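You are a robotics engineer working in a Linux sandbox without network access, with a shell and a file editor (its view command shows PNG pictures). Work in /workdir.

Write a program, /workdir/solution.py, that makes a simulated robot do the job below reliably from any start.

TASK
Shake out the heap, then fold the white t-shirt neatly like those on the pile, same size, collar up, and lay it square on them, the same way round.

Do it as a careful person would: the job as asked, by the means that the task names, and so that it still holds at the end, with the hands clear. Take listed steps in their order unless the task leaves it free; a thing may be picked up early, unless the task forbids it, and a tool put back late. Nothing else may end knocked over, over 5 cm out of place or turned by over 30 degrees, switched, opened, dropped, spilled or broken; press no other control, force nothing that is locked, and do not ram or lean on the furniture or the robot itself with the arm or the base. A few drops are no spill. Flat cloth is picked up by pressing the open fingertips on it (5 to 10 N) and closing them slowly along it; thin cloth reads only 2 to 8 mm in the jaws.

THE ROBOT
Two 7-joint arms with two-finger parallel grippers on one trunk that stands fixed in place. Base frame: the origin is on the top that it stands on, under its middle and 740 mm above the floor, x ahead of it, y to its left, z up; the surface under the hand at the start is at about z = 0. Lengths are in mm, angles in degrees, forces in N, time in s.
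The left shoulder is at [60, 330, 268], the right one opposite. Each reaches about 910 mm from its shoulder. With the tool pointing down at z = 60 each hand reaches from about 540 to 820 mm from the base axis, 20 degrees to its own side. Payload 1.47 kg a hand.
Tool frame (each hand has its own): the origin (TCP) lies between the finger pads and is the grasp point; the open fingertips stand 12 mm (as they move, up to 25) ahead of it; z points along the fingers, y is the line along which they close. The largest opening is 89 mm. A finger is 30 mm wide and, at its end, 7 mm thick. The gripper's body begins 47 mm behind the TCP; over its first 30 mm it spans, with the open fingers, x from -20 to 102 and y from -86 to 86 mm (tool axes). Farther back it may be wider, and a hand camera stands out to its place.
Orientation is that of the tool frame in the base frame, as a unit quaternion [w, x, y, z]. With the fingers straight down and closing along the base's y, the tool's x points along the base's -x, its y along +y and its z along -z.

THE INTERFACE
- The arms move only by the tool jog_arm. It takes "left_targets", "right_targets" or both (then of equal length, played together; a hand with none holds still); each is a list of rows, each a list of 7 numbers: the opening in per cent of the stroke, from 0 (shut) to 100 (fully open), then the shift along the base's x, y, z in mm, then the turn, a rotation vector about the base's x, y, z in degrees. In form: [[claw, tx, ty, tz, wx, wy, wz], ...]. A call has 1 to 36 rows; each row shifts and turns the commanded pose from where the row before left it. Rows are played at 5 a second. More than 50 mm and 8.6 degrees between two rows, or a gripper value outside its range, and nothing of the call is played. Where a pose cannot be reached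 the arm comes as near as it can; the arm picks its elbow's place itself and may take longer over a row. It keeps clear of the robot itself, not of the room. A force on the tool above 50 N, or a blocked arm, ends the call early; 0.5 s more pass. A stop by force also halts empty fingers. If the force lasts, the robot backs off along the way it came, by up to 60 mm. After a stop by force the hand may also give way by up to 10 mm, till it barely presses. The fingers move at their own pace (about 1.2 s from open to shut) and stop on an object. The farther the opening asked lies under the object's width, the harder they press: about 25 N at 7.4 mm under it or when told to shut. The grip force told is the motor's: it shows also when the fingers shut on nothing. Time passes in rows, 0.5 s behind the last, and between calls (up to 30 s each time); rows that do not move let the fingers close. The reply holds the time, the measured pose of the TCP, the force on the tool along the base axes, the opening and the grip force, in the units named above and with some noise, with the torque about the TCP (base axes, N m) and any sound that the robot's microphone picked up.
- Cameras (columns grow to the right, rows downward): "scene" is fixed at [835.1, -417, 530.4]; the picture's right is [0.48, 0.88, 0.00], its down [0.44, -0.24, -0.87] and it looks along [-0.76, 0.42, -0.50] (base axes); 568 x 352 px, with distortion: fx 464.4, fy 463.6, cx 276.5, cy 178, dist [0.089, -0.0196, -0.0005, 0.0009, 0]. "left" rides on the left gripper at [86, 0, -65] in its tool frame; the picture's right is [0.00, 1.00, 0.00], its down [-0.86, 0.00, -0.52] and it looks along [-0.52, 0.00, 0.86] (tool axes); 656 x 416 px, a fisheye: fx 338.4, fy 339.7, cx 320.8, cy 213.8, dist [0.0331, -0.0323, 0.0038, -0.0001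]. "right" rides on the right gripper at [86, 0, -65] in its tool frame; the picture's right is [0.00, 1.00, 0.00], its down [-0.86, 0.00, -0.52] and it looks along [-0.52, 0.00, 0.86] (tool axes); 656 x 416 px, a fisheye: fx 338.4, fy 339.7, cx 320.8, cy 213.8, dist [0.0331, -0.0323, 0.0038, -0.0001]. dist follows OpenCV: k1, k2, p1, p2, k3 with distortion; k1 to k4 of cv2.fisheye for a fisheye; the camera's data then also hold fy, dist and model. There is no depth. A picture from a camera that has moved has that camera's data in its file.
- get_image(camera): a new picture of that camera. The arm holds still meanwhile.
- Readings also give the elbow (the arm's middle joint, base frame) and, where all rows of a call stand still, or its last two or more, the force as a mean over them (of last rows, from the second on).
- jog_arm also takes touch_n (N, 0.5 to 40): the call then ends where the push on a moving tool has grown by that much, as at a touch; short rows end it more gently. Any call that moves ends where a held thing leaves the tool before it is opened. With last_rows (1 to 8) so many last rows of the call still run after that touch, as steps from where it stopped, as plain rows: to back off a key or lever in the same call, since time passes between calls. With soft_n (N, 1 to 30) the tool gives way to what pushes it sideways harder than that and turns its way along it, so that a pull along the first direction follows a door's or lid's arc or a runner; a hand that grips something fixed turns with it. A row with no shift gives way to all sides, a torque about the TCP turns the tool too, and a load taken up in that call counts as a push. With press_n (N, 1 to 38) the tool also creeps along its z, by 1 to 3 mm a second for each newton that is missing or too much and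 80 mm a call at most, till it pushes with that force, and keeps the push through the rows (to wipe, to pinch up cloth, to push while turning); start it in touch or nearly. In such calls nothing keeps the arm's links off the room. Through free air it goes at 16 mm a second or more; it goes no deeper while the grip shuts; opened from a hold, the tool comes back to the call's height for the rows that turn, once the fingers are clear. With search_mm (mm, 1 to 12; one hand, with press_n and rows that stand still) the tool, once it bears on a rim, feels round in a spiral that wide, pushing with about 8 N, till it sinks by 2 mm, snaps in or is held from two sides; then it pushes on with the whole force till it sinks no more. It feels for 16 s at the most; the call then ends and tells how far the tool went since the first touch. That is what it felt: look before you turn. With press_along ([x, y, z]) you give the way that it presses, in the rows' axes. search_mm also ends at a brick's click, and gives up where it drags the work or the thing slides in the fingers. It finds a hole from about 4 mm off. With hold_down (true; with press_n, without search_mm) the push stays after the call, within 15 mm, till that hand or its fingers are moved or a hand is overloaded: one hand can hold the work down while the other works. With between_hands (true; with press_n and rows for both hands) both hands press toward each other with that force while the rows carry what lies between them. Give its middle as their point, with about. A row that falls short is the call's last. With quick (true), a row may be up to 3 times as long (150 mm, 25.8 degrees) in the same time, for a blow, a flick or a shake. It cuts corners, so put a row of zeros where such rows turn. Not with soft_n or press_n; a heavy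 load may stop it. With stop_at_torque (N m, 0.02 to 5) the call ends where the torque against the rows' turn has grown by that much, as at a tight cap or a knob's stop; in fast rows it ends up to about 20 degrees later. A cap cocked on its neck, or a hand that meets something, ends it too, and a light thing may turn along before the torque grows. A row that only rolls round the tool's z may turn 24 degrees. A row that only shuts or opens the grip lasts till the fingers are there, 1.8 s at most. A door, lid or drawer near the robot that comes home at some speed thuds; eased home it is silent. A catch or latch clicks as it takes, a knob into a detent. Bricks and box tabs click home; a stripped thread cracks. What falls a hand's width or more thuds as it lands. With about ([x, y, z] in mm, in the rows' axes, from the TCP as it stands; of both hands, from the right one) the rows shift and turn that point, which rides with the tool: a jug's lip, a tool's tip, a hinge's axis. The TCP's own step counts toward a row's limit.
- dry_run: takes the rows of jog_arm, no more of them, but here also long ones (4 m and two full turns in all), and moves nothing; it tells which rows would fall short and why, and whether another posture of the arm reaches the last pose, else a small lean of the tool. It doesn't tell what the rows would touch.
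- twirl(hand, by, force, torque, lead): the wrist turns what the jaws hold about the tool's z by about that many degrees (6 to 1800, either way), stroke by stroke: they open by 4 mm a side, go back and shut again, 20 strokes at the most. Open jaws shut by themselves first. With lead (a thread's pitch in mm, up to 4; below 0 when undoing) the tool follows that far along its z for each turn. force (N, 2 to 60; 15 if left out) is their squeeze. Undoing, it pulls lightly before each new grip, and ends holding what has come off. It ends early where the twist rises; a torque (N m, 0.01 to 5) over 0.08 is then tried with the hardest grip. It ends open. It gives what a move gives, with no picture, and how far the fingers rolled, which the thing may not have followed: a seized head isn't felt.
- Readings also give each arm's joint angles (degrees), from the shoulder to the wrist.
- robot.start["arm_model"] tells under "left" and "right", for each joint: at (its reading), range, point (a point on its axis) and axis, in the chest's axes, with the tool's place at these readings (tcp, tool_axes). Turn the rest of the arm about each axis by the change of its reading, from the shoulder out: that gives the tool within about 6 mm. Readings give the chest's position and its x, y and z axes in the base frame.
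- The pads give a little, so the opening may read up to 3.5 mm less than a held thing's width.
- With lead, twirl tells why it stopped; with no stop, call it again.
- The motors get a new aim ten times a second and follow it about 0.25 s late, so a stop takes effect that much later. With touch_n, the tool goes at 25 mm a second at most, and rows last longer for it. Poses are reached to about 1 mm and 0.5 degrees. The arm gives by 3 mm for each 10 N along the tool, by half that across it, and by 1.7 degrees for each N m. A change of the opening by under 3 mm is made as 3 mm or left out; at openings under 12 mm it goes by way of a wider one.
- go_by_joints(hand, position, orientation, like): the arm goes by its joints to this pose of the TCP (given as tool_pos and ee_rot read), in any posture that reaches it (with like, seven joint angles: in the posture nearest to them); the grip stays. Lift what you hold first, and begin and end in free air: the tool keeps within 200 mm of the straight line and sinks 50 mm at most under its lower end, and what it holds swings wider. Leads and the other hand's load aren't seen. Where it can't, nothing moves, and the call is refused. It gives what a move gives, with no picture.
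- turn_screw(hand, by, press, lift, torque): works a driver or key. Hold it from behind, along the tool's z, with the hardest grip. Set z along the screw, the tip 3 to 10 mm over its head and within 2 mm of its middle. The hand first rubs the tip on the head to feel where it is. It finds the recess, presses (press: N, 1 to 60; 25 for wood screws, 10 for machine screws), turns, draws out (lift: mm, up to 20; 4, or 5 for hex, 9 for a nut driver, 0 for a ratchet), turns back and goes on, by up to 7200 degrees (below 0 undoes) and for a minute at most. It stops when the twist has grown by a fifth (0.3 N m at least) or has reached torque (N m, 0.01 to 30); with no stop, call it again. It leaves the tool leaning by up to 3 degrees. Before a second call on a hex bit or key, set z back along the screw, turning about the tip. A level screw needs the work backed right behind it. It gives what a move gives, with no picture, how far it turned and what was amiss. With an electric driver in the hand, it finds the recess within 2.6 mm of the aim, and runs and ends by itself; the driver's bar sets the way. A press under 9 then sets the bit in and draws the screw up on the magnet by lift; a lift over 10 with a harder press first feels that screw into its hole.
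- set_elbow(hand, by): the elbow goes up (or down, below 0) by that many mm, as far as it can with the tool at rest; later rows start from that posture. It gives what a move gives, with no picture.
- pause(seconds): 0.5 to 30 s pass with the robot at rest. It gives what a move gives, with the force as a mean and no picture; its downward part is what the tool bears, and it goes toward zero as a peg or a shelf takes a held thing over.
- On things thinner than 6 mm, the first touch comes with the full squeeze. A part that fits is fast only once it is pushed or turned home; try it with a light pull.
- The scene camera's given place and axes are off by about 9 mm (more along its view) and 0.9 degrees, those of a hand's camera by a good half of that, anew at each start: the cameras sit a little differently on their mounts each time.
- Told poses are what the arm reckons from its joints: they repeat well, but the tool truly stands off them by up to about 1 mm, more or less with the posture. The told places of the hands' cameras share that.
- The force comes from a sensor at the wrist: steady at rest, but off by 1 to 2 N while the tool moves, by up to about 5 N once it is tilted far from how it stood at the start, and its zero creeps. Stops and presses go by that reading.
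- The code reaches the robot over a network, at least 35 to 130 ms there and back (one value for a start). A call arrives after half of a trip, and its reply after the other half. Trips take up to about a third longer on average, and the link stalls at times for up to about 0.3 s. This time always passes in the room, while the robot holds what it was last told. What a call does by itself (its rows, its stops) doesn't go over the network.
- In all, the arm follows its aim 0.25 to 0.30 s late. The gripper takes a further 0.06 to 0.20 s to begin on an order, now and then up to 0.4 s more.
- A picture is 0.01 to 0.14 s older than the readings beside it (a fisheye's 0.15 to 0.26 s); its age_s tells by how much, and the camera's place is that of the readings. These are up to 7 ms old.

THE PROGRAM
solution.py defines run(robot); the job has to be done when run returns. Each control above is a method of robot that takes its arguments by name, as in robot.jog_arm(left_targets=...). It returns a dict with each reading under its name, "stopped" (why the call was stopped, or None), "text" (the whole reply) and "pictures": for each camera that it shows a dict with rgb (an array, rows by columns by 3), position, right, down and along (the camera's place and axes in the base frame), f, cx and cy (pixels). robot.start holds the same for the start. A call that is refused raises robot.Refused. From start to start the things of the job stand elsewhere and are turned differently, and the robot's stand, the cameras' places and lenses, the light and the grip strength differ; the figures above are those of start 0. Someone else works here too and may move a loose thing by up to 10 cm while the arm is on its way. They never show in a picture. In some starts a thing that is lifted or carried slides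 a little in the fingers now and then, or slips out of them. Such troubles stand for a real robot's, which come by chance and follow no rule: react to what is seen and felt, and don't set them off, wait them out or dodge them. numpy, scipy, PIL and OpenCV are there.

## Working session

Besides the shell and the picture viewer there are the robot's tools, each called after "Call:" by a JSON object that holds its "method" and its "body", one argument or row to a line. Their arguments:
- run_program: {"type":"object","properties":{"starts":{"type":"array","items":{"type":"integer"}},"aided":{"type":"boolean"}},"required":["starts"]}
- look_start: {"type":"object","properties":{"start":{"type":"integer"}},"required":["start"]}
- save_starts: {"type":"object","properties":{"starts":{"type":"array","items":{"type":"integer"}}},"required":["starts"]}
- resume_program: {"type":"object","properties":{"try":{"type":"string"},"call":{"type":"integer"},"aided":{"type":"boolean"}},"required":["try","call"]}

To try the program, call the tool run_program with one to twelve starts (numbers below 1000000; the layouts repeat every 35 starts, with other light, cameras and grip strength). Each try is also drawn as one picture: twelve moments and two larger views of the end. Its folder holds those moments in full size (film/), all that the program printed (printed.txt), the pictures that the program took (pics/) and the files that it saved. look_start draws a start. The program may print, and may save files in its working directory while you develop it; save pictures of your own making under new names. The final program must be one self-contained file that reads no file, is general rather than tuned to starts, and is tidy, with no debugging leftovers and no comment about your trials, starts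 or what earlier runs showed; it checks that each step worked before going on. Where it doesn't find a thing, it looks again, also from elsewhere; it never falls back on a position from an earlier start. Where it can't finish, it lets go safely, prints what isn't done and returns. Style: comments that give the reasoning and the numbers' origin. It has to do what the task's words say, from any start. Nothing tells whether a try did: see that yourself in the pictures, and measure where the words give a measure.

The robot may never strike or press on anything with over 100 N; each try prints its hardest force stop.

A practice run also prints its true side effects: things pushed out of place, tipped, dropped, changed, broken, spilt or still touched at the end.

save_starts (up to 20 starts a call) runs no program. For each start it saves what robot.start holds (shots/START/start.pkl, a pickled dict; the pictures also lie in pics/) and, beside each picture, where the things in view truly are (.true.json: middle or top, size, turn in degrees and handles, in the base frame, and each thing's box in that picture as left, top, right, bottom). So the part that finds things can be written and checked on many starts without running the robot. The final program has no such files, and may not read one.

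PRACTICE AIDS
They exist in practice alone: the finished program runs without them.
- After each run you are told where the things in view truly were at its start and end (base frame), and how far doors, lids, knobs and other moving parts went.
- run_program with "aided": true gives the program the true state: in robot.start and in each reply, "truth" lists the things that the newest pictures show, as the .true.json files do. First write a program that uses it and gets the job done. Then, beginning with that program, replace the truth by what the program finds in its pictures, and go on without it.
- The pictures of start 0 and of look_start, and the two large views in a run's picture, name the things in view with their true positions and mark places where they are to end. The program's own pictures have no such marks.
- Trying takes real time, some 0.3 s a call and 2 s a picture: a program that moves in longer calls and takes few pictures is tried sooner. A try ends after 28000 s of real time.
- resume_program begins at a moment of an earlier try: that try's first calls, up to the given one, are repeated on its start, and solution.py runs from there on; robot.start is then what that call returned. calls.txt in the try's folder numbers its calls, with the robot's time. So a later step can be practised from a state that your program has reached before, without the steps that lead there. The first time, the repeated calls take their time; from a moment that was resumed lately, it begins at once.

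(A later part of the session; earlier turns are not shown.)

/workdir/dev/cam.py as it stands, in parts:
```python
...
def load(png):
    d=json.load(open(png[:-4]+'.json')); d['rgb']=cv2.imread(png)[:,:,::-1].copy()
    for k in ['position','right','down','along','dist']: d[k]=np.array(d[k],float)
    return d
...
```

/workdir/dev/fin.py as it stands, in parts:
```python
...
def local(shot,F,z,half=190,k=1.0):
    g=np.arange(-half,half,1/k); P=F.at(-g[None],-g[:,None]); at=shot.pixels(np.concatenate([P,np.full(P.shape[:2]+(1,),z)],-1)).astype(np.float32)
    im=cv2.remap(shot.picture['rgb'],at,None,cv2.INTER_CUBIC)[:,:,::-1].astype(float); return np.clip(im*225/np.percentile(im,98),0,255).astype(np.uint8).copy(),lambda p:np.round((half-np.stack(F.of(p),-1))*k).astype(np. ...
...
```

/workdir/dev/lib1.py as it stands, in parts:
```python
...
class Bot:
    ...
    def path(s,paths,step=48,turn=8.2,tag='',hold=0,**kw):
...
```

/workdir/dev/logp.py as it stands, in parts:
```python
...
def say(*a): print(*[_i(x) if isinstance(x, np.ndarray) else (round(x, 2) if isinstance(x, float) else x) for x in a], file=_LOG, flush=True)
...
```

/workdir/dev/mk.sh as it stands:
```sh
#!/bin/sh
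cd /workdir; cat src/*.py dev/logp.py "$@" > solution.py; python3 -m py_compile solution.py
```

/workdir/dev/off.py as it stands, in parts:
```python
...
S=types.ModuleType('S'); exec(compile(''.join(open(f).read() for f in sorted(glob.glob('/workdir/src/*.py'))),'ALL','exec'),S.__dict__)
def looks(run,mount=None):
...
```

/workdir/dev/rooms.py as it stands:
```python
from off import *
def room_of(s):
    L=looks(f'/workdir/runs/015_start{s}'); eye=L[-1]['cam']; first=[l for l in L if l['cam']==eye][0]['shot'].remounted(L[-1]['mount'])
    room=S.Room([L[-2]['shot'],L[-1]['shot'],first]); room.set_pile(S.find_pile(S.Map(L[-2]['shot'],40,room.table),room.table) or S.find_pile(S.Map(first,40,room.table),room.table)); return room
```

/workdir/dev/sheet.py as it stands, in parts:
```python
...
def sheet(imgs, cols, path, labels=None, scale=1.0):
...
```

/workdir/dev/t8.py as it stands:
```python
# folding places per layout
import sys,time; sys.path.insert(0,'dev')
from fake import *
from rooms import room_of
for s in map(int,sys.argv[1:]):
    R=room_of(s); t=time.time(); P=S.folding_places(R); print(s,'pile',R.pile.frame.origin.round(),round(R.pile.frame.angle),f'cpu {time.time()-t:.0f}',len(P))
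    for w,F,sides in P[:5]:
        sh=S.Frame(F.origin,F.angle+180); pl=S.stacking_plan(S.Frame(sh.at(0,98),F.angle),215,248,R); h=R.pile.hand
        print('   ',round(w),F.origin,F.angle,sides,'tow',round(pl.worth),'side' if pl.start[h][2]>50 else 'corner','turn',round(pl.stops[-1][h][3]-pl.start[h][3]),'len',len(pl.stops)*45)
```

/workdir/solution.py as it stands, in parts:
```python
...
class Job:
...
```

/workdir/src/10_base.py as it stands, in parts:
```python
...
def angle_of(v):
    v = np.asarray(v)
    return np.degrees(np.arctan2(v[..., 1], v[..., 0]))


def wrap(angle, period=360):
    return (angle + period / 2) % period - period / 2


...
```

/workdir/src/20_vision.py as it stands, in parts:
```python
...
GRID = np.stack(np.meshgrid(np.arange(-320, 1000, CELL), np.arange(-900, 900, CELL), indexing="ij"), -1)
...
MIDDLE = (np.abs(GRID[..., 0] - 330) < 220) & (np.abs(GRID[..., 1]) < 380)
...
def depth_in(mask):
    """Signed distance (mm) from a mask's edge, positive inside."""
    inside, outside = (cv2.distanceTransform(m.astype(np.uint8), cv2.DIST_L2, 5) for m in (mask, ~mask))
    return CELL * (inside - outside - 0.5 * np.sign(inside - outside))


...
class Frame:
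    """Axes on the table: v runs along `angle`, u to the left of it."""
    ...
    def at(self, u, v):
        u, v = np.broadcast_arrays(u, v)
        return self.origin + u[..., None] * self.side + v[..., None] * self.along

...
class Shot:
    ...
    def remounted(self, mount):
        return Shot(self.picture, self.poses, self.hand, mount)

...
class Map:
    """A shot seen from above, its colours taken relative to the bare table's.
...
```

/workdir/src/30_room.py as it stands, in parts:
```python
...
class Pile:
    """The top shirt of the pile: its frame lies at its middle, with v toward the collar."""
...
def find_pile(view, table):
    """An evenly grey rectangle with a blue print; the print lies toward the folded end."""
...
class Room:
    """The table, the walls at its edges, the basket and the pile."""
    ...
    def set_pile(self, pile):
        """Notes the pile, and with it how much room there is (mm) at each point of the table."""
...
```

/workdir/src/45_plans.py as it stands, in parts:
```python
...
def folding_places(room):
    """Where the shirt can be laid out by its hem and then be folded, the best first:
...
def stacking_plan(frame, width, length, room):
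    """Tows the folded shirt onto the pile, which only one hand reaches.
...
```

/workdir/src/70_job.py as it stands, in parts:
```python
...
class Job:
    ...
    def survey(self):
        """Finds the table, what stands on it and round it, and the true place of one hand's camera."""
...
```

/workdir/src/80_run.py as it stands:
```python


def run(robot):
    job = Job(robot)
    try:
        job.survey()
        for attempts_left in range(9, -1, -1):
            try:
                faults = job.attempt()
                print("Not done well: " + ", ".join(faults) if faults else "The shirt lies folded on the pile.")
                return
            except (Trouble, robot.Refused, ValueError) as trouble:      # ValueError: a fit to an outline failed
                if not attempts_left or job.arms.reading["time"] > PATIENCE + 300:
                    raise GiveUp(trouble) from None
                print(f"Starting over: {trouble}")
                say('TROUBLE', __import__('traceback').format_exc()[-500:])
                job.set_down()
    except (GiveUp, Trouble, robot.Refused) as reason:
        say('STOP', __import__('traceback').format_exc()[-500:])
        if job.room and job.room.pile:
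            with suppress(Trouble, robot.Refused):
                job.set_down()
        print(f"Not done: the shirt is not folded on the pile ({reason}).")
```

```bash
cd /workdir && sleep 20; cat out/p1.txt; cat dev/feas.py
```

```text
0 pile [ 448. -504.] 186 cpu 17 24
    22 [ 288. -212.] 250.0 [-1] tow 23 side turn -64 len 630
    22 [ 256. -244.] 240.0 [-1] tow 17 side turn -54 len 720
    21 [ 256. -212.] 240.0 [-1] tow 23 side turn -54 len 630
    21 [ 432. -212.] 280.0 [-1] tow 17 side turn -94 len 585
    20 [ 432. -244.] 280.0 [1, -1] tow 17 side turn -94 len 585
1 pile [ 399. -376.] 180 cpu 11 8
    -12 [112.  28.] 180.0 [-1] tow 6 side turn 0 len 855
    -14 [112.  -4.] 180.0 [-1] tow -15 side turn 0 len 630
    -26 [ 304. -180.] 260.0 [-1] tow -25 side turn -80 len 495
    -31 [ 368. -196.] 270.0 [-1] tow -41 side turn -90 len 495
    -32 [ 336. -196.] 270.0 [-1] tow -39 side turn -90 len 495
2 pile [ 392. -463.] 186 cpu 14 10
    22 [ 368. -196.] 270.0 [-1] tow 17 side turn -84 len 585
    17 [ 320. -212.] 260.0 [-1] tow 21 side turn -74 len 585
    16 [ 272. -212.] 250.0 [-1] tow 21 side turn -64 len 585
    11 [ 288. -212.] 260.0 [-1] tow 20 side turn -74 len 585
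    11 [ 272. -180.] 250.0 [-1] tow 24 side turn -64 len 585
4 pile [ 368. -596.] 185 cpu 11 7
    14 [ 336. -196.] 270.0 [-1] tow 20 side turn -85 len 675
    10 [ 384. -244.] 280.0 [-1] tow 7 side turn -95 len 720
    8 [ 368. -212.] 280.0 [-1] tow 13 side turn -95 len 720
    7 [ 304. -196.] 270.0 [-1] tow 22 side turn -85 len 675
    7 [ 272. -212.] 260.0 [-1] tow 24 side turn -75 len 675
5 pile [ 362. -523.] 176 cpu 11 8
    15 [ 336. -196.] 270.0 [-1] tow 20 side turn -94 len 675
    13 [ 384. -244.] 280.0 [-1] tow 11 side turn -104 len 630
    10 [ 288. -212.] 260.0 [-1] tow 21 side turn -84 len 630
    8 [ 368. -212.] 280.0 [-1] tow 17 side turn -104 len 630
    7 [ 304. -196.] 270.0 [-1] tow 21 side turn -94 len 675
6 pile [331. 403.] -49 cpu 7 6
    1 [560. 124.] 20.0 [1] tow 5 corner turn -69 len 630
    -17 [ 272. -164.] 240.0 [-1] tow 24 corner turn 71 len 675
    -19 [592. 124.] 10.0 [1] tow 0 corner turn -59 len 630
    -22 [ 224. -180.] 230.0 [-1] tow 26 corner turn 81 len 675
    -23 [ 240. -196.] 240.0 [-1] tow 28 corner turn 71 len 675
import sys,time; sys.path.insert(0,'dev')
from rooms import *
for s in map(int,sys.argv[1:]):
    R=room_of(s)
    pin=np.array([[168,20],[-168,20],[200,360],[-200,360]])*[1,-1]; ru=np.array([[u,-520.] for u in (-170,-85,0,85,170)])
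    t=time.time(); C=S.layings(pin,np.vstack([S.SHIRT,[[0,470]]])*[1,-1],ru,R); best={}; why={}
    spots=[S.Spot(np.array([330.,150]),0),S.Spot(np.array([330.,-150]),0)]
    for sc,F in C:
        a=int(F.angle); sides=[k for k in (1,-1) if S.laying_plan(spots,320,470,F,R,(k,))]
        w=S.ease_of_folding(S.Frame(F.origin,F.angle+180),R) if sides else None
        if w is None: why[a]=why.get(a,'')+'L'
        elif w<-99: why[a]=why.get(a,'')+'F'
        elif a not in best or w>best[a][0]: best[a]=(round(w),round(sc),''.join('+' if o>0 else '-' for o in sides))
    print(s,len(C),round(time.time()-t,1),str(dict(sorted(best.items()))).replace(' ','').replace("'",''),'|',str({a:w for a,w in sorted(why.items()) if a not in best}).replace(' ','').replace("'",''),flush=True)
```

```bash
cd /workdir && cat >> dev/logp.py <<'E'

_survey = Job.survey
def _survey2(self):
    _survey(self); R = self.room; P = R.pile; G = TRUTH.get('grey')
    _pickle.dump(dict(eye=self.eye, mount=self.mount[self.eye].tolist(), table=np.packbits(R.table).tobytes(), basket=np.packbits(R.off_basket < 0).tobytes(), walls=[(o.tolist(), float(d)) for o, d in R.walls],
        pile=(P.frame.origin.tolist(), P.frame.angle, float(P.width), float(P.length), P.ink.tolist(), float(P.light))), open('room.pkl', 'wb'))
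    say('surveyed', P.frame.origin, P.frame.angle, float(P.width), float(P.length), *(['err', P.frame.origin - G['centre'][:2], float(wrap(P.frame.angle - G['yaw'] - 90))] if G else []), 'walls', [(round(float(angle_of(o))), round(d)) for o, d in R.walls])
Job.survey = _survey2
E
cat > dev/e28.py <<'E'
def run(robot):
    Job(robot).survey()
E
dev/mk.sh dev/e28.py
```

```text
(no output)
```

Call:
{"method": "run_program", "body": {
  "starts": [3,6,7,8,9,11,12,13,14,15,16,17],
  "aided": true
}}

```text
start 3: the program ran to its end; ended at 28 s after 17 calls; force stops 0; side effects: none; picture: runs/036_start3/film.png
truly, at the start (base frame, mm): white t-shirt middle [415.0, -100.0, 37.0], its own corners (two of the hem, then the upper outer ends) [[401.0, -31.0, 2.0], [431.0, -76.0, 2.0], [416.0, -208.0, 1.0], [337.0, -73.0, 11.0]], the middle of its top edge [407.0, -139.0, 40.0], 16% lying open; folded grey t-shirt middle [452.0, -454.0, 31.0], turned 79.0 degrees; folded black t-shirt middle [455.0, -441.0, 10.0], turned 76.0 degrees
truly, at the end (base frame, mm): white t-shirt middle [415.0, -100.0, 37.0], its own corners (two of the hem, then the upper outer ends) [[401.0, -31.0, 2.0], [431.0, -76.0, 2.0], [416.0, -208.0, 1.0], [337.0, -73.0, 11.0]], the middle of its top edge [407.0, -139.0, 40.0], 16% lying open

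start 6: the program ran to its end; ended at 27 s after 19 calls; force stops 0; side effects: none; picture: runs/036_start6/film.png
truly, at the start (base frame, mm): white t-shirt middle [131.0, 151.0, 36.0], its own corners (two of the hem, then the upper outer ends) [[92.0, 93.0, 2.0], [103.0, 146.0, 2.0], [206.0, 229.0, 1.0], [167.0, 78.0, 11.0]], the middle of its top edge [164.0, 173.0, 40.0], 16% lying open; folded grey t-shirt middle [330.0, 410.0, 31.0], turned -139.0 degrees; folded black t-shirt middle [319.0, 404.0, 10.0], turned -142.0 degrees
truly, at the end (base frame, mm): white t-shirt middle [131.0, 151.0, 36.0], its own corners (two of the hem, then the upper outer ends) [[92.0, 93.0, 2.0], [103.0, 146.0, 2.0], [206.0, 229.0, 1.0], [167.0, 78.0, 11.0]], the middle of its top edge [164.0, 173.0, 40.0], 16% lying open

start 7: the program ran to its end; ended at 28 s after 17 calls; force stops 0; side effects: none; picture: runs/036_start7/film.png
truly, at the start (base frame, mm): white t-shirt middle [368.0, -22.0, 37.0], its own corners (two of the hem, then the upper outer ends) [[448.0, -26.0, 1.0], [368.0, -45.0, 1.0], [350.0, 79.0, 1.0], [426.0, -93.0, 3.0]], the middle of its top edge [284.0, 38.0, 2.0], 16% lying open; folded grey t-shirt middle [382.0, -460.0, 31.0], turned 90.0 degrees; folded black t-shirt middle [384.0, -451.0, 10.0], turned 87.0 degrees
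truly, at the end (base frame, mm): white t-shirt middle [368.0, -22.0, 37.0], its own corners (two of the hem, then the upper outer ends) [[448.0, -26.0, 1.0], [368.0, -45.0, 1.0], [350.0, 79.0, 1.0], [426.0, -93.0, 3.0]], the middle of its top edge [284.0, 38.0, 2.0], 16% lying open

start 8: the program ran to its end; ended at 26 s after 17 calls; force stops 0; side effects: none; picture: runs/036_start8/film.png
truly, at the start (base frame, mm): white t-shirt middle [386.0, -70.0, 36.0], its own corners (two of the hem, then the upper outer ends) [[399.0, -139.0, 2.0], [369.0, -94.0, 2.0], [384.0, 38.0, 1.0], [463.0, -97.0, 11.0]], the middle of its top edge [393.0, -32.0, 40.0], 16% lying open; folded grey t-shirt middle [423.0, -436.0, 31.0], turned 100.0 degrees; folded black t-shirt middle [421.0, -435.0, 10.0], turned 97.0 degrees
truly, at the end (base frame, mm): white t-shirt middle [386.0, -70.0, 36.0], its own corners (two of the hem, then the upper outer ends) [[399.0, -139.0, 2.0], [369.0, -94.0, 2.0], [384.0, 38.0, 1.0], [463.0, -97.0, 11.0]], the middle of its top edge [393.0, -32.0, 40.0], 16% lying open

start 9: the program ran to its end; ended at 26 s after 17 calls; force stops 0; side effects: none; picture: runs/036_start9/film.png
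truly, at the start (base frame, mm): white t-shirt middle [415.0, -50.0, 37.0], its own corners (two of the hem, then the upper outer ends) [[401.0, 19.0, 2.0], [431.0, -26.0, 2.0], [416.0, -158.0, 1.0], [337.0, -23.0, 11.0]], the middle of its top edge [407.0, -89.0, 40.0], 16% lying open; folded grey t-shirt middle [447.0, -481.0, 31.0], turned 80.0 degrees; folded black t-shirt middle [451.0, -467.0, 10.0], turned 77.0 degrees
truly, at the end (base frame, mm): white t-shirt middle [415.0, -50.0, 37.0], its own corners (two of the hem, then the upper outer ends) [[401.0, 19.0, 2.0], [431.0, -26.0, 2.0], [416.0, -158.0, 1.0], [337.0, -23.0, 11.0]], the middle of its top edge [407.0, -89.0, 40.0], 16% lying open

start 11: the program ran to its end; ended at 26 s after 17 calls; force stops 0; side effects: none; picture: runs/036_start11/film.png
truly, at the start (base frame, mm): white t-shirt middle [386.0, -70.0, 36.0], its own corners (two of the hem, then the upper outer ends) [[399.0, -139.0, 2.0], [369.0, -94.0, 2.0], [384.0, 38.0, 1.0], [463.0, -97.0, 11.0]], the middle of its top edge [393.0, -32.0, 40.0], 16% lying open; folded grey t-shirt middle [406.0, -427.0, 31.0], turned 95.0 degrees; folded black t-shirt middle [404.0, -422.0, 10.0], turned 92.0 degrees
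truly, at the end (base frame, mm): white t-shirt middle [386.0, -70.0, 36.0], its own corners (two of the hem, then the upper outer ends) [[399.0, -139.0, 2.0], [369.0, -94.0, 2.0], [384.0, 38.0, 1.0], [463.0, -97.0, 11.0]], the middle of its top edge [393.0, -32.0, 40.0], 16% lying open

start 12: the program ran to its end; ended at 28 s after 17 calls; force stops 0; side effects: none; picture: runs/036_start12/film.png
truly, at the start (base frame, mm): white t-shirt middle [386.0, -20.0, 36.0], its own corners (two of the hem, then the upper outer ends) [[399.0, -89.0, 2.0], [369.0, -44.0, 2.0], [384.0, 88.0, 1.0], [463.0, -47.0, 11.0]], the middle of its top edge [393.0, 18.0, 40.0], 16% lying open; folded grey t-shirt middle [424.0, -369.0, 31.0], turned 90.0 degrees; folded black t-shirt middle [426.0, -360.0, 10.0], turned 88.0 degrees
truly, at the end (base frame, mm): white t-shirt middle [386.0, -20.0, 36.0], its own corners (two of the hem, then the upper outer ends) [[399.0, -89.0, 2.0], [369.0, -44.0, 2.0], [384.0, 88.0, 1.0], [463.0, -47.0, 11.0]], the middle of its top edge [393.0, 18.0, 40.0], 16% lying open

start 13: the program ran to its end; ended at 28 s after 17 calls; force stops 0; side effects: none; picture: runs/036_start13/film.png
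truly, at the start (base frame, mm): white t-shirt middle [418.0, -72.0, 37.0], its own corners (two of the hem, then the upper outer ends) [[498.0, -76.0, 1.0], [418.0, -95.0, 1.0], [400.0, 29.0, 1.0], [476.0, -143.0, 3.0]], the middle of its top edge [334.0, -12.0, 2.0], 16% lying open; folded grey t-shirt middle [503.0, -459.0, 31.0], turned 92.0 degrees; folded black t-shirt middle [505.0, -451.0, 10.0], turned 89.0 degrees
truly, at the end (base frame, mm): white t-shirt middle [418.0, -72.0, 37.0], its own corners (two of the hem, then the upper outer ends) [[498.0, -76.0, 1.0], [418.0, -95.0, 1.0], [400.0, 29.0, 1.0], [476.0, -143.0, 3.0]], the middle of its top edge [334.0, -12.0, 2.0], 16% lying open

start 14: the program ran to its end; ended at 27 s after 17 calls; force stops 0; side effects: none; picture: runs/036_start14/film.png
truly, at the start (base frame, mm): white t-shirt middle [386.0, -70.0, 36.0], its own corners (two of the hem, then the upper outer ends) [[399.0, -139.0, 2.0], [369.0, -94.0, 2.0], [384.0, 38.0, 1.0], [463.0, -97.0, 11.0]], the middle of its top edge [393.0, -32.0, 40.0], 16% lying open; folded grey t-shirt middle [376.0, -427.0, 31.0], turned 78.0 degrees; folded black t-shirt middle [380.0, -414.0, 10.0], turned 76.0 degrees
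truly, at the end (base frame, mm): white t-shirt middle [386.0, -70.0, 36.0], its own corners (two of the hem, then the upper outer ends) [[399.0, -139.0, 2.0], [369.0, -94.0, 2.0], [384.0, 38.0, 1.0], [463.0, -97.0, 11.0]], the middle of its top edge [393.0, -32.0, 40.0], 16% lying open

start 15: the program ran to its end; ended at 28 s after 17 calls; force stops 0; side effects: none; picture: runs/036_start15/film.png
truly, at the start (base frame, mm): white t-shirt middle [365.0, -50.0, 37.0], its own corners (two of the hem, then the upper outer ends) [[351.0, 19.0, 2.0], [381.0, -26.0, 2.0], [366.0, -158.0, 1.0], [287.0, -23.0, 11.0]], the middle of its top edge [357.0, -89.0, 40.0], 16% lying open; folded grey t-shirt middle [395.0, -379.0, 31.0], turned 99.0 degrees; folded black t-shirt middle [393.0, -378.0, 10.0], turned 97.0 degrees
truly, at the end (base frame, mm): white t-shirt middle [365.0, -50.0, 37.0], its own corners (two of the hem, then the upper outer ends) [[351.0, 19.0, 2.0], [381.0, -26.0, 2.0], [366.0, -158.0, 1.0], [287.0, -23.0, 11.0]], the middle of its top edge [357.0, -89.0, 40.0], 16% lying open

start 16: the program ran to its end; ended at 26 s after 17 calls; force stops 0; side effects: none; picture: runs/036_start16/film.png
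truly, at the start (base frame, mm): white t-shirt middle [386.0, -70.0, 36.0], its own corners (two of the hem, then the upper outer ends) [[399.0, -139.0, 2.0], [369.0, -94.0, 2.0], [384.0, 38.0, 1.0], [463.0, -97.0, 11.0]], the middle of its top edge [393.0, -32.0, 40.0], 16% lying open; folded grey t-shirt middle [395.0, -410.0, 31.0], turned 69.0 degrees; folded black t-shirt middle [400.0, -405.0, 10.0], turned 66.0 degrees
truly, at the end (base frame, mm): white t-shirt middle [386.0, -70.0, 36.0], its own corners (two of the hem, then the upper outer ends) [[399.0, -139.0, 2.0], [369.0, -94.0, 2.0], [384.0, 38.0, 1.0], [463.0, -97.0, 11.0]], the middle of its top edge [393.0, -32.0, 40.0], 16% lying open

start 17: the program ran to its end; ended at 26 s after 17 calls; force stops 0; side effects: none; picture: runs/036_start17/film.png
truly, at the start (base frame, mm): white t-shirt middle [415.0, -50.0, 37.0], its own corners (two of the hem, then the upper outer ends) [[401.0, 19.0, 2.0], [431.0, -26.0, 2.0], [416.0, -158.0, 1.0], [337.0, -23.0, 11.0]], the middle of its top edge [407.0, -89.0, 40.0], 16% lying open; folded grey t-shirt middle [474.0, -506.0, 31.0], turned 92.0 degrees; folded black t-shirt middle [475.0, -499.0, 10.0], turned 90.0 degrees
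truly, at the end (base frame, mm): white t-shirt middle [415.0, -50.0, 37.0], its own corners (two of the hem, then the upper outer ends) [[401.0, 19.0, 2.0], [431.0, -26.0, 2.0], [416.0, -158.0, 1.0], [337.0, -23.0, 11.0]], the middle of its top edge [407.0, -89.0, 40.0], 16% lying open
```

Call:
{"method": "run_program", "body": {
  "starts": [18,19,20,21,23,24,25,26,29,31,32,34],
  "aided": true
}}

```text
start 18: the program ran to its end; ended at 27 s after 17 calls; force stops 0; side effects: none; picture: runs/037_start18/film.png
truly, at the start (base frame, mm): white t-shirt middle [315.0, -50.0, 37.0], its own corners (two of the hem, then the upper outer ends) [[301.0, 19.0, 2.0], [331.0, -26.0, 2.0], [316.0, -158.0, 1.0], [237.0, -23.0, 11.0]], the middle of its top edge [307.0, -89.0, 40.0], 16% lying open; folded grey t-shirt middle [367.0, -487.0, 31.0], turned 74.0 degrees; folded black t-shirt middle [371.0, -478.0, 10.0], turned 71.0 degrees
truly, at the end (base frame, mm): white t-shirt middle [315.0, -50.0, 37.0], its own corners (two of the hem, then the upper outer ends) [[301.0, 19.0, 2.0], [331.0, -26.0, 2.0], [316.0, -158.0, 1.0], [237.0, -23.0, 11.0]], the middle of its top edge [307.0, -89.0, 40.0], 16% lying open

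start 19: the program ran to its end; ended at 29 s after 17 calls; force stops 0; side effects: none; picture: runs/037_start19/film.png
truly, at the start (base frame, mm): white t-shirt middle [415.0, -50.0, 37.0], its own corners (two of the hem, then the upper outer ends) [[401.0, 19.0, 2.0], [431.0, -26.0, 2.0], [416.0, -158.0, 1.0], [337.0, -23.0, 11.0]], the middle of its top edge [407.0, -89.0, 40.0], 16% lying open; folded grey t-shirt middle [454.0, -498.0, 31.0], turned 86.0 degrees; folded black t-shirt middle [457.0, -486.0, 10.0], turned 83.0 degrees
truly, at the end (base frame, mm): white t-shirt middle [415.0, -50.0, 37.0], its own corners (two of the hem, then the upper outer ends) [[401.0, 19.0, 2.0], [431.0, -26.0, 2.0], [416.0, -158.0, 1.0], [337.0, -23.0, 11.0]], the middle of its top edge [407.0, -89.0, 40.0], 16% lying open

start 20: the program ran to its end; ended at 26 s after 17 calls; force stops 0; side effects: none; picture: runs/037_start20/film.png
truly, at the start (base frame, mm): white t-shirt middle [386.0, -20.0, 36.0], its own corners (two of the hem, then the upper outer ends) [[399.0, -89.0, 2.0], [369.0, -44.0, 2.0], [384.0, 88.0, 1.0], [463.0, -47.0, 11.0]], the middle of its top edge [393.0, 18.0, 40.0], 16% lying open; folded grey t-shirt middle [435.0, -452.0, 31.0], turned 88.0 degrees; folded black t-shirt middle [438.0, -442.0, 10.0], turned 86.0 degrees
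truly, at the end (base frame, mm): white t-shirt middle [386.0, -20.0, 36.0], its own corners (two of the hem, then the upper outer ends) [[399.0, -89.0, 2.0], [369.0, -44.0, 2.0], [384.0, 88.0, 1.0], [463.0, -47.0, 11.0]], the middle of its top edge [393.0, 18.0, 40.0], 16% lying open

start 21: the program ran to its end; ended at 28 s after 17 calls; force stops 0; side effects: none; picture: runs/037_start21/film.png
truly, at the start (base frame, mm): white t-shirt middle [386.0, -70.0, 36.0], its own corners (two of the hem, then the upper outer ends) [[399.0, -139.0, 2.0], [369.0, -94.0, 2.0], [384.0, 38.0, 1.0], [463.0, -97.0, 11.0]], the middle of its top edge [393.0, -32.0, 40.0], 16% lying open; folded grey t-shirt middle [427.0, -411.0, 31.0], turned 82.0 degrees; folded black t-shirt middle [431.0, -396.0, 10.0], turned 80.0 degrees
truly, at the end (base frame, mm): white t-shirt middle [386.0, -70.0, 36.0], its own corners (two of the hem, then the upper outer ends) [[399.0, -139.0, 2.0], [369.0, -94.0, 2.0], [384.0, 38.0, 1.0], [463.0, -97.0, 11.0]], the middle of its top edge [393.0, -32.0, 40.0], 16% lying open

start 23: the program ran to its end; ended at 28 s after 17 calls; force stops 0; side effects: none; picture: runs/037_start23/film.png
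truly, at the start (base frame, mm): white t-shirt middle [418.0, -122.0, 37.0], its own corners (two of the hem, then the upper outer ends) [[498.0, -126.0, 1.0], [418.0, -145.0, 1.0], [400.0, -21.0, 1.0], [476.0, -193.0, 3.0]], the middle of its top edge [334.0, -62.0, 2.0], 16% lying open; folded grey t-shirt middle [488.0, -553.0, 31.0], turned 85.0 degrees; folded black t-shirt middle [491.0, -541.0, 10.0], turned 83.0 degrees
truly, at the end (base frame, mm): white t-shirt middle [418.0, -122.0, 37.0], its own corners (two of the hem, then the upper outer ends) [[498.0, -126.0, 1.0], [418.0, -145.0, 1.0], [400.0, -21.0, 1.0], [476.0, -193.0, 3.0]], the middle of its top edge [334.0, -62.0, 2.0], 16% lying open

start 24: the program ran to its end; ended at 27 s after 17 calls; force stops 0; side effects: none; picture: runs/037_start24/film.png
truly, at the start (base frame, mm): white t-shirt middle [436.0, -70.0, 36.0], its own corners (two of the hem, then the upper outer ends) [[449.0, -139.0, 2.0], [419.0, -94.0, 2.0], [434.0, 38.0, 1.0], [513.0, -97.0, 11.0]], the middle of its top edge [443.0, -32.0, 40.0], 16% lying open; folded grey t-shirt middle [481.0, -446.0, 31.0], turned 94.0 degrees; folded black t-shirt middle [479.0, -440.0, 10.0], turned 92.0 degrees
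truly, at the end (base frame, mm): white t-shirt middle [436.0, -70.0, 36.0], its own corners (two of the hem, then the upper outer ends) [[449.0, -139.0, 2.0], [419.0, -94.0, 2.0], [434.0, 38.0, 1.0], [513.0, -97.0, 11.0]], the middle of its top edge [443.0, -32.0, 40.0], 16% lying open

start 25: the program ran to its end; ended at 25 s after 17 calls; force stops 0; side effects: none; picture: runs/037_start25/film.png
truly, at the start (base frame, mm): white t-shirt middle [432.0, -148.0, 37.0], its own corners (two of the hem, then the upper outer ends) [[352.0, -144.0, 1.0], [432.0, -125.0, 1.0], [450.0, -249.0, 1.0], [374.0, -77.0, 3.0]], the middle of its top edge [516.0, -208.0, 2.0], 16% lying open; folded grey t-shirt middle [455.0, -481.0, 31.0], turned 87.0 degrees; folded black t-shirt middle [458.0, -470.0, 10.0], turned 85.0 degrees
truly, at the end (base frame, mm): white t-shirt middle [432.0, -148.0, 37.0], its own corners (two of the hem, then the upper outer ends) [[352.0, -144.0, 1.0], [432.0, -125.0, 1.0], [450.0, -249.0, 1.0], [374.0, -77.0, 3.0]], the middle of its top edge [516.0, -208.0, 2.0], 16% lying open

start 26: the program ran to its end; ended at 28 s after 17 calls; force stops 0; side effects: none; picture: runs/037_start26/film.png
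truly, at the start (base frame, mm): white t-shirt middle [365.0, 0.0, 37.0], its own corners (two of the hem, then the upper outer ends) [[351.0, 69.0, 2.0], [381.0, 24.0, 2.0], [366.0, -108.0, 1.0], [287.0, 27.0, 11.0]], the middle of its top edge [357.0, -39.0, 40.0], 16% lying open; folded grey t-shirt middle [442.0, -376.0, 31.0], turned 88.0 degrees; folded black t-shirt middle [444.0, -366.0, 10.0], turned 86.0 degrees
truly, at the end (base frame, mm): white t-shirt middle [365.0, 0.0, 37.0], its own corners (two of the hem, then the upper outer ends) [[351.0, 69.0, 2.0], [381.0, 24.0, 2.0], [366.0, -108.0, 1.0], [287.0, 27.0, 11.0]], the middle of its top edge [357.0, -39.0, 40.0], 16% lying open

start 29: the program ran to its end; ended at 26 s after 17 calls; force stops 0; side effects: none; picture: runs/037_start29/film.png
truly, at the start (base frame, mm): white t-shirt middle [368.0, -72.0, 37.0], its own corners (two of the hem, then the upper outer ends) [[448.0, -76.0, 1.0], [368.0, -95.0, 1.0], [350.0, 29.0, 1.0], [426.0, -143.0, 3.0]], the middle of its top edge [284.0, -12.0, 2.0], 16% lying open; folded grey t-shirt middle [438.0, -409.0, 31.0], turned 97.0 degrees; folded black t-shirt middle [435.0, -406.0, 10.0], turned 94.0 degrees
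truly, at the end (base frame, mm): white t-shirt middle [368.0, -72.0, 37.0], its own corners (two of the hem, then the upper outer ends) [[448.0, -76.0, 1.0], [368.0, -95.0, 1.0], [350.0, 29.0, 1.0], [426.0, -143.0, 3.0]], the middle of its top edge [284.0, -12.0, 2.0], 16% lying open

start 31: the program ran to its end; ended at 26 s after 17 calls; force stops 0; side effects: none; picture: runs/037_start31/film.png
truly, at the start (base frame, mm): white t-shirt middle [418.0, -122.0, 37.0], its own corners (two of the hem, then the upper outer ends) [[498.0, -126.0, 1.0], [418.0, -145.0, 1.0], [400.0, -21.0, 1.0], [476.0, -193.0, 3.0]], the middle of its top edge [334.0, -62.0, 2.0], 16% lying open; folded grey t-shirt middle [483.0, -449.0, 31.0], turned 103.0 degrees; folded black t-shirt middle [480.0, -447.0, 10.0], turned 100.0 degrees
truly, at the end (base frame, mm): white t-shirt middle [418.0, -122.0, 37.0], its own corners (two of the hem, then the upper outer ends) [[498.0, -126.0, 1.0], [418.0, -145.0, 1.0], [400.0, -21.0, 1.0], [476.0, -193.0, 3.0]], the middle of its top edge [334.0, -62.0, 2.0], 16% lying open

start 32: the program ran to its end; ended at 26 s after 17 calls; force stops 0; side effects: none; picture: runs/037_start32/film.png
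truly, at the start (base frame, mm): white t-shirt middle [335.0, -120.0, 36.0], its own corners (two of the hem, then the upper outer ends) [[349.0, -189.0, 2.0], [319.0, -144.0, 2.0], [334.0, -12.0, 1.0], [413.0, -147.0, 11.0]], the middle of its top edge [343.0, -82.0, 40.0], 16% lying open; folded grey t-shirt middle [337.0, -465.0, 31.0], turned 74.0 degrees; folded black t-shirt middle [341.0, -456.0, 10.0], turned 72.0 degrees
truly, at the end (base frame, mm): white t-shirt middle [335.0, -120.0, 36.0], its own corners (two of the hem, then the upper outer ends) [[349.0, -189.0, 2.0], [319.0, -144.0, 2.0], [334.0, -12.0, 1.0], [413.0, -147.0, 11.0]], the middle of its top edge [343.0, -82.0, 40.0], 16% lying open

start 34: the program ran to its end; ended at 27 s after 17 calls; force stops 0; side effects: none; picture: runs/037_start34/film.png
truly, at the start (base frame, mm): white t-shirt middle [415.0, -50.0, 37.0], its own corners (two of the hem, then the upper outer ends) [[401.0, 19.0, 2.0], [431.0, -26.0, 2.0], [416.0, -158.0, 1.0], [337.0, -23.0, 11.0]], the middle of its top edge [407.0, -89.0, 40.0], 16% lying open; folded grey t-shirt middle [467.0, -385.0, 31.0], turned 100.0 degrees; folded black t-shirt middle [464.0, -384.0, 10.0], turned 97.0 degrees
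truly, at the end (base frame, mm): white t-shirt middle [415.0, -50.0, 37.0], its own corners (two of the hem, then the upper outer ends) [[401.0, 19.0, 2.0], [431.0, -26.0, 2.0], [416.0, -158.0, 1.0], [337.0, -23.0, 11.0]], the middle of its top edge [407.0, -89.0, 40.0], 16% lying open
```

```bash
cd /workdir && export OMP_NUM_THREADS=1 OPENBLAS_NUM_THREADS=1; for r in runs/03[67]_*; do echo "${r#*start} $(grep -h '^calib' $r/log.txt | cut -d' ' -f2,3,11 | tr '\n' ' ') $(grep -h '^surveyed\|REFUSED' $r/log.txt | cut -c9-150)"; done | sort -n
cat > dev/rooms.py <<'E'
from off import *
def from_dict(C):
    R=S.Room.__new__(S.Room); un=lambda b:np.unpackbits(np.frombuffer(b,np.uint8))[:S.MIDDLE.size].reshape(S.MIDDLE.shape)>0
    R.table=un(C['table']); R.on_table=S.depth_in(R.table); b=un(C['basket']); R.off_basket=-S.depth_in(b) if b.any() else np.full(b.shape,999.); R.walls=[(np.array(o),x) for o,x in C['walls']]; R.shunned=[]
    p=C['pile']; R.set_pile(S.Pile(S.Frame(p[0],p[1]),p[2],p[3],np.array(p[4]),p[5])); return R
def room_of(s):
    f=sorted(glob.glob(f'/workdir/runs/*_start{s}/room.pkl'))
    if f: return from_dict(pickle.load(open(f[0],'rb')))
    L=looks(f'/workdir/runs/015_start{s}'); eye=L[-1]['cam']; first=[l for l in L if l['cam']==eye][0]['shot'].remounted(L[-1]['mount'])
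    room=S.Room([L[-2]['shot'],L[-1]['shot'],first]); room.set_pile(S.find_pile(S.Map(L[-2]['shot'],40,room.table),room.table) or S.find_pile(S.Map(first,40,room.table),room.table)); return room
E
cat > dev/t8.py <<'E'
# folding places per layout
import sys,time; sys.path.insert(0,'dev')
from fake import *
from rooms import room_of
for s in map(int,sys.argv[1:]):
    R=room_of(s); t=time.time(); P=S.folding_places(R); T=S.GRID[R.table & (abs(S.GRID[...,1])<30)]; o=f'{s} {R.pile.frame.origin.round().astype(int).tolist()} {R.pile.frame.angle%360:.0f} fr{T[:,0].max():.0f} cpu{time.time()-t:.0f} n{len(P)}'
    for w,F,sides in P[:3]:
        sh=S.Frame(F.origin,F.angle+180); pl=S.stacking_plan(S.Frame(sh.at(0,98),F.angle),215,248,R); h=R.pile.hand
        o+=f" | {w:.0f} {F.origin[0]:.0f},{F.origin[1]:.0f},{F.angle:.0f} tow{pl.worth:.0f}{'s' if pl.start[h][2]>50 else 'c'}"
    print(o,flush=True)
E
python3 dev/t8.py 3 7 8 9 11 12 13 14 15 16 17 > out/p1.txt 2>&1 & python3 dev/t8.py 18 19 20 21 23 24 25 26 29 31 32 34 > out/p2.txt 2>&1; wait; cat out/p1.txt out/p2.txt
```

```text
3 5 4 1.91   [456,-459] 169.13 205.0 226.0 err [4,-5] 0.13 walls [(179, 129), (180, 142)]
6 4 4 0.59   [330,403] -48.22 201.0 224.0 err [0,-7] 0.78 walls [(-45, 521), (180, 294)]
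7 4 4 1.49   [378,-455] 179.18 199.0 223.0 err [-4,5] -0.82 walls [(180, 174), (180, 186)]
8 4 4 0.76   [426,-435] 189.64 201.0 223.0 err [3,1] -0.36 walls [(-180, 174), (180, 184)]
9 5 4 1.69   [448,-480] 169.69 200.0 224.0 err [1,1] -0.31 walls [(180, 131), (180, 142)]
11 4 4 0.8   [408,-421] 184.45 201.0 223.0 err [2,6] -0.55 walls [(180, 175), (180, 186)]
12 4 4 0.87   [425,-370] 180.55 203.0 225.0 err [1,-1] 0.55 walls [(-180, 173), (180, 186)]
13 4 4 0.9   [502,-458] 181.23 201.0 224.0 err [-1,1] -0.77 walls [(-180, 125), (180, 136)]
14 5 4 2.3   [382,-426] 168.03 201.0 225.0 err [6,1] 0.03 walls [(-180, 171), (180, 182)]
15 5 4 1.76   [395,-380] 188.79 202.0 224.0 err [0,-1] -0.21 walls [(180, 172), (180, 184)]
16 5 4 1.86   [399,-409] 158.25 201.0 224.0 err [4,1] -0.75 walls [(180, 177), (180, 188)]
17 5 4 2.05   [478,-510] 181.83 203.0 225.0 err [4,-4] -0.17 walls [(-180, 127), (180, 138)]
18 5 4 2.06   [370,-488] 162.66 202.0 225.0 err [3,-1] -1.34 walls [(180, 216), (180, 228)]
19 5 4 1.79   [457,-501] 175.94 202.0 226.0 err [3,-3] -0.06 walls [(88, 492), (-179, 127), (180, 140)]
20 4 4 1.3   [440,-452] 178.03 202.0 225.0 err [5,0] 0.03 walls [(-179, 178), (180, 192)]
21 5 4 1.46   [427,-409] 171.92 201.0 224.0 err [0,2] -0.08 walls [(180, 177), (180, 188)]
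23 5 4 1.55   [490,-557] 174.53 202.0 225.0 err [2,-4] -0.47 walls [(-180, 119), (180, 130)]
24 4 4 1.23   [485,-449] 184.18 202.0 226.0 err [4,-3] 0.18 walls [(-179, 125), (180, 138)]
25 4 4 0.98   [455,-478] 176.68 199.0 224.0 err [0,3] -0.32 walls [(-180, 126), (180, 136)]
26 5 4 1.8   [444,-378] 178.87 203.0 226.0 err [2,-2] 0.87 walls [(86, 551), (-180, 181), (180, 192)]
29 4 4 1.05   [440,-410] 186.48 202.0 224.0 err [2,-1] -0.52 walls [(-179, 175), (180, 190)]
31 4 4 0.9   [487,-448] -167.77 202.0 223.0 err [4,1] -0.77 walls [(-180, 120), (180, 130)]
32 4 4 1.18   [337,-462] 163.06 200.0 224.0 err [0,3] -0.94 walls [(179, 219), (180, 232)]
34 4 4 1.35   [472,-389] -169.16 204.0 225.0 err [5,-4] 0.84 walls [(-180, 134), (180, 144)]
3 [456, -459] 169 fr658 cpu10 n24 | 24 256,220,120 tow17c | 23 592,44,10 tow21s | 22 464,236,70 tow22s
7 [378, -455] 179 fr612 cpu14 n11 | 22 368,-196,270 tow18s | 11 272,-180,250 tow18s | 9 320,-212,260 tow-1s
8 [426, -435] 190 fr612 cpu14 n12 | 15 368,-196,270 tow5s | 13 272,-212,250 tow3s | 11 272,-180,250 tow22s
9 [448, -480] 170 fr664 cpu10 n24 | 22 448,-196,290 tow16s | 22 432,-196,280 tow17s | 22 464,236,70 tow14c
11 [408, -421] 184 fr614 cpu14 n13 | 9 288,204,100 tow15s | 8 272,-180,250 tow2s | 1 272,-212,250 tow-9s
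12 [425, -370] 181 fr608 cpu13 n22 | 5 416,348,80 tow-5c | 3 272,220,100 tow14s | 0 432,236,70 tow-6c
13 [502, -458] 181 fr660 cpu9 n24 | 22 448,-196,290 tow15s | 22 288,-212,250 tow17s | 22 432,-196,280 tow16s
14 [382, -426] 168 fr618 cpu14 n24 | 22 576,-52,350 tow19s | 17 592,12,0 tow19s | 12 352,204,90 tow11s
15 [395, -380] 189 fr612 cpu13 n4 | -10 112,-4,180 tow3s | -12 112,28,180 tow11s | -22 336,-196,270 tow-29s
16 [399, -409] 158 fr618 cpu12 n24 | 21 416,236,80 tow23c | 20 416,268,80 tow20c | 18 576,44,10 tow8c
17 [478, -510] 182 fr662 cpu17 n21 | 24 256,-228,240 tow17s | 24 256,-196,240 tow20s | 22 448,-196,290 tow17s
18 [370, -488] 163 fr564 cpu11 n11 | 1 560,92,10 tow22s | -1 384,-196,280 tow-7s | -1 400,-180,290 tow-5s
19 [457, -501] 176 fr656 cpu19 n18 | 24 256,-196,240 tow20s | 22 448,-196,290 tow16s | 22 288,-212,250 tow20s
20 [440, -452] 178 fr614 cpu14 n18 | 16 272,-212,250 tow15s | 16 592,-84,350 tow19s | 14 368,-196,270 tow4s
21 [427, -409] 172 fr612 cpu10 n24 | 18 368,220,90 tow8c | 15 256,220,110 tow16s | 15 416,220,80 tow5c
23 [490, -557] 175 fr660 cpu9 n24 | 22 448,-196,290 tow18s | 22 256,220,120 tow12c | 21 464,-244,290 tow13s
24 [485, -449] 184 fr658 cpu10 n24 | 24 256,-196,240 tow16s | 22 288,-212,250 tow15s | 16 256,220,120 tow6c
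25 [455, -478] 177 fr662 cpu8 n24 | 23 592,44,10 tow14s | 22 448,-196,290 tow16s | 22 288,-212,250 tow18s
26 [444, -378] 179 fr610 cpu12 n24 | 17 416,252,80 tow20s | 15 288,252,110 tow17s | 15 416,284,80 tow17s
29 [440, -410] 186 fr614 cpu9 n24 | 3 272,-180,250 tow-3s | -4 320,-212,260 tow-14s | -5 368,-196,270 tow-15s
31 [487, -448] 192 fr666 cpu9 n24 | 22 432,-196,280 tow17s | 21 256,-212,240 tow15s | 17 304,-212,250 tow7s
32 [337, -462] 163 fr564 cpu12 n19 | 16 384,220,80 tow15s | 9 384,252,80 tow16s | 9 336,-196,270 tow2s
34 [472, -389] 191 fr658 cpu10 n24 | 10 144,-4,180 tow5s | -2 272,220,110 tow-12c | -6 464,252,70 tow-16c
```

```bash
cd /workdir && export OMP_NUM_THREADS=1 OPENBLAS_NUM_THREADS=1; python3 - <<'E'
import sys; sys.path.insert(0,'dev')
from fin import *
ims=[]
for run in ('runs/036_start11','runs/036_start3','runs/037_start18'):
    L=looks(run); m=L[-1]['mount']; G=L[-1]['truth']['grey']; print(G, L[-1]['truth']['black'].get('size'))
    F=S.Frame(G['centre'][:2],G['yaw']+90)
    for l in [l for l in L if l['cam']=='right' and 330<l['poses']['right'][2]<420][:2 if 'start11' in run else 1]:
        im,to=local(l['shot'].remounted(m),F,40,160,1.25); cv2.polylines(im,[to(F.at(np.array([-1,1,1,-1])*107.5,np.array([-1,-1,1,1])*122))],True,(0,0,255),1); ims.append(im)
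sheet(ims,4,'out/a.png')
E
grep -h '"size"' -A4 shots/3/*scene*.true.json shots/3/pics/*scene*.true.json 2>/dev/null | tr -d '\n ' | cut -c1-600
```

```text
{'name': 'folded grey t-shirt', 'centre': [406.0, -427.0, 31.0], 'size': [215.0, 244.0, 21.0], 'yaw': 95.0, 'tilt': 0, 'foot_top_z': [21.0, 41.0]} [215.0, 244.0, 21.0]
{'name': 'folded grey t-shirt', 'centre': [452.0, -454.0, 31.0], 'size': [215.0, 244.0, 21.0], 'yaw': 79.0, 'tilt': 0, 'foot_top_z': [21.0, 41.0]} [215.0, 244.0, 21.0]
{'name': 'folded grey t-shirt', 'centre': [367.0, -487.0, 31.0], 'size': [215.0, 244.0, 21.0], 'yaw': 74.0, 'tilt': 0, 'foot_top_z': [21.0, 41.0]} [215.0, 244.0, 21.0]
{"time_s":0.0,"things":[{"name":"whitet-shirt","centre":[415.0,-100.0,37.0],"corners":[[514.0,-85.0,12.0],[392.0,-1.0,14.0],[333.0,-152.0,3.0],[431.0,-220.0,6.0]],"top_z":113.0,"own_corners":[[401.0,-31.0,2.0],[431.0,-76.0,2.0],[416.0,-208.0,1.0],[337.0,-73.0,11.0]],"lies_open":0.16,"neck":[407.0,-139.0,40.0],"box":[178,236,321,356]},{"name":"foldedgreyt-shirt","centre":[452.0,-454.0,31.0],"size":[215.0,244.0,21.0],"yaw":79.0,"tilt":0,"foot_top_z":[21.0,41.0],"box":[-19,217,126,360]},{"name":"foldedblackt-shirt","centre":[455.0,-441.0,10.0],"size":[215.0,244.0,21.0],"yaw":76.0,"tilt":0,"foot_t
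```

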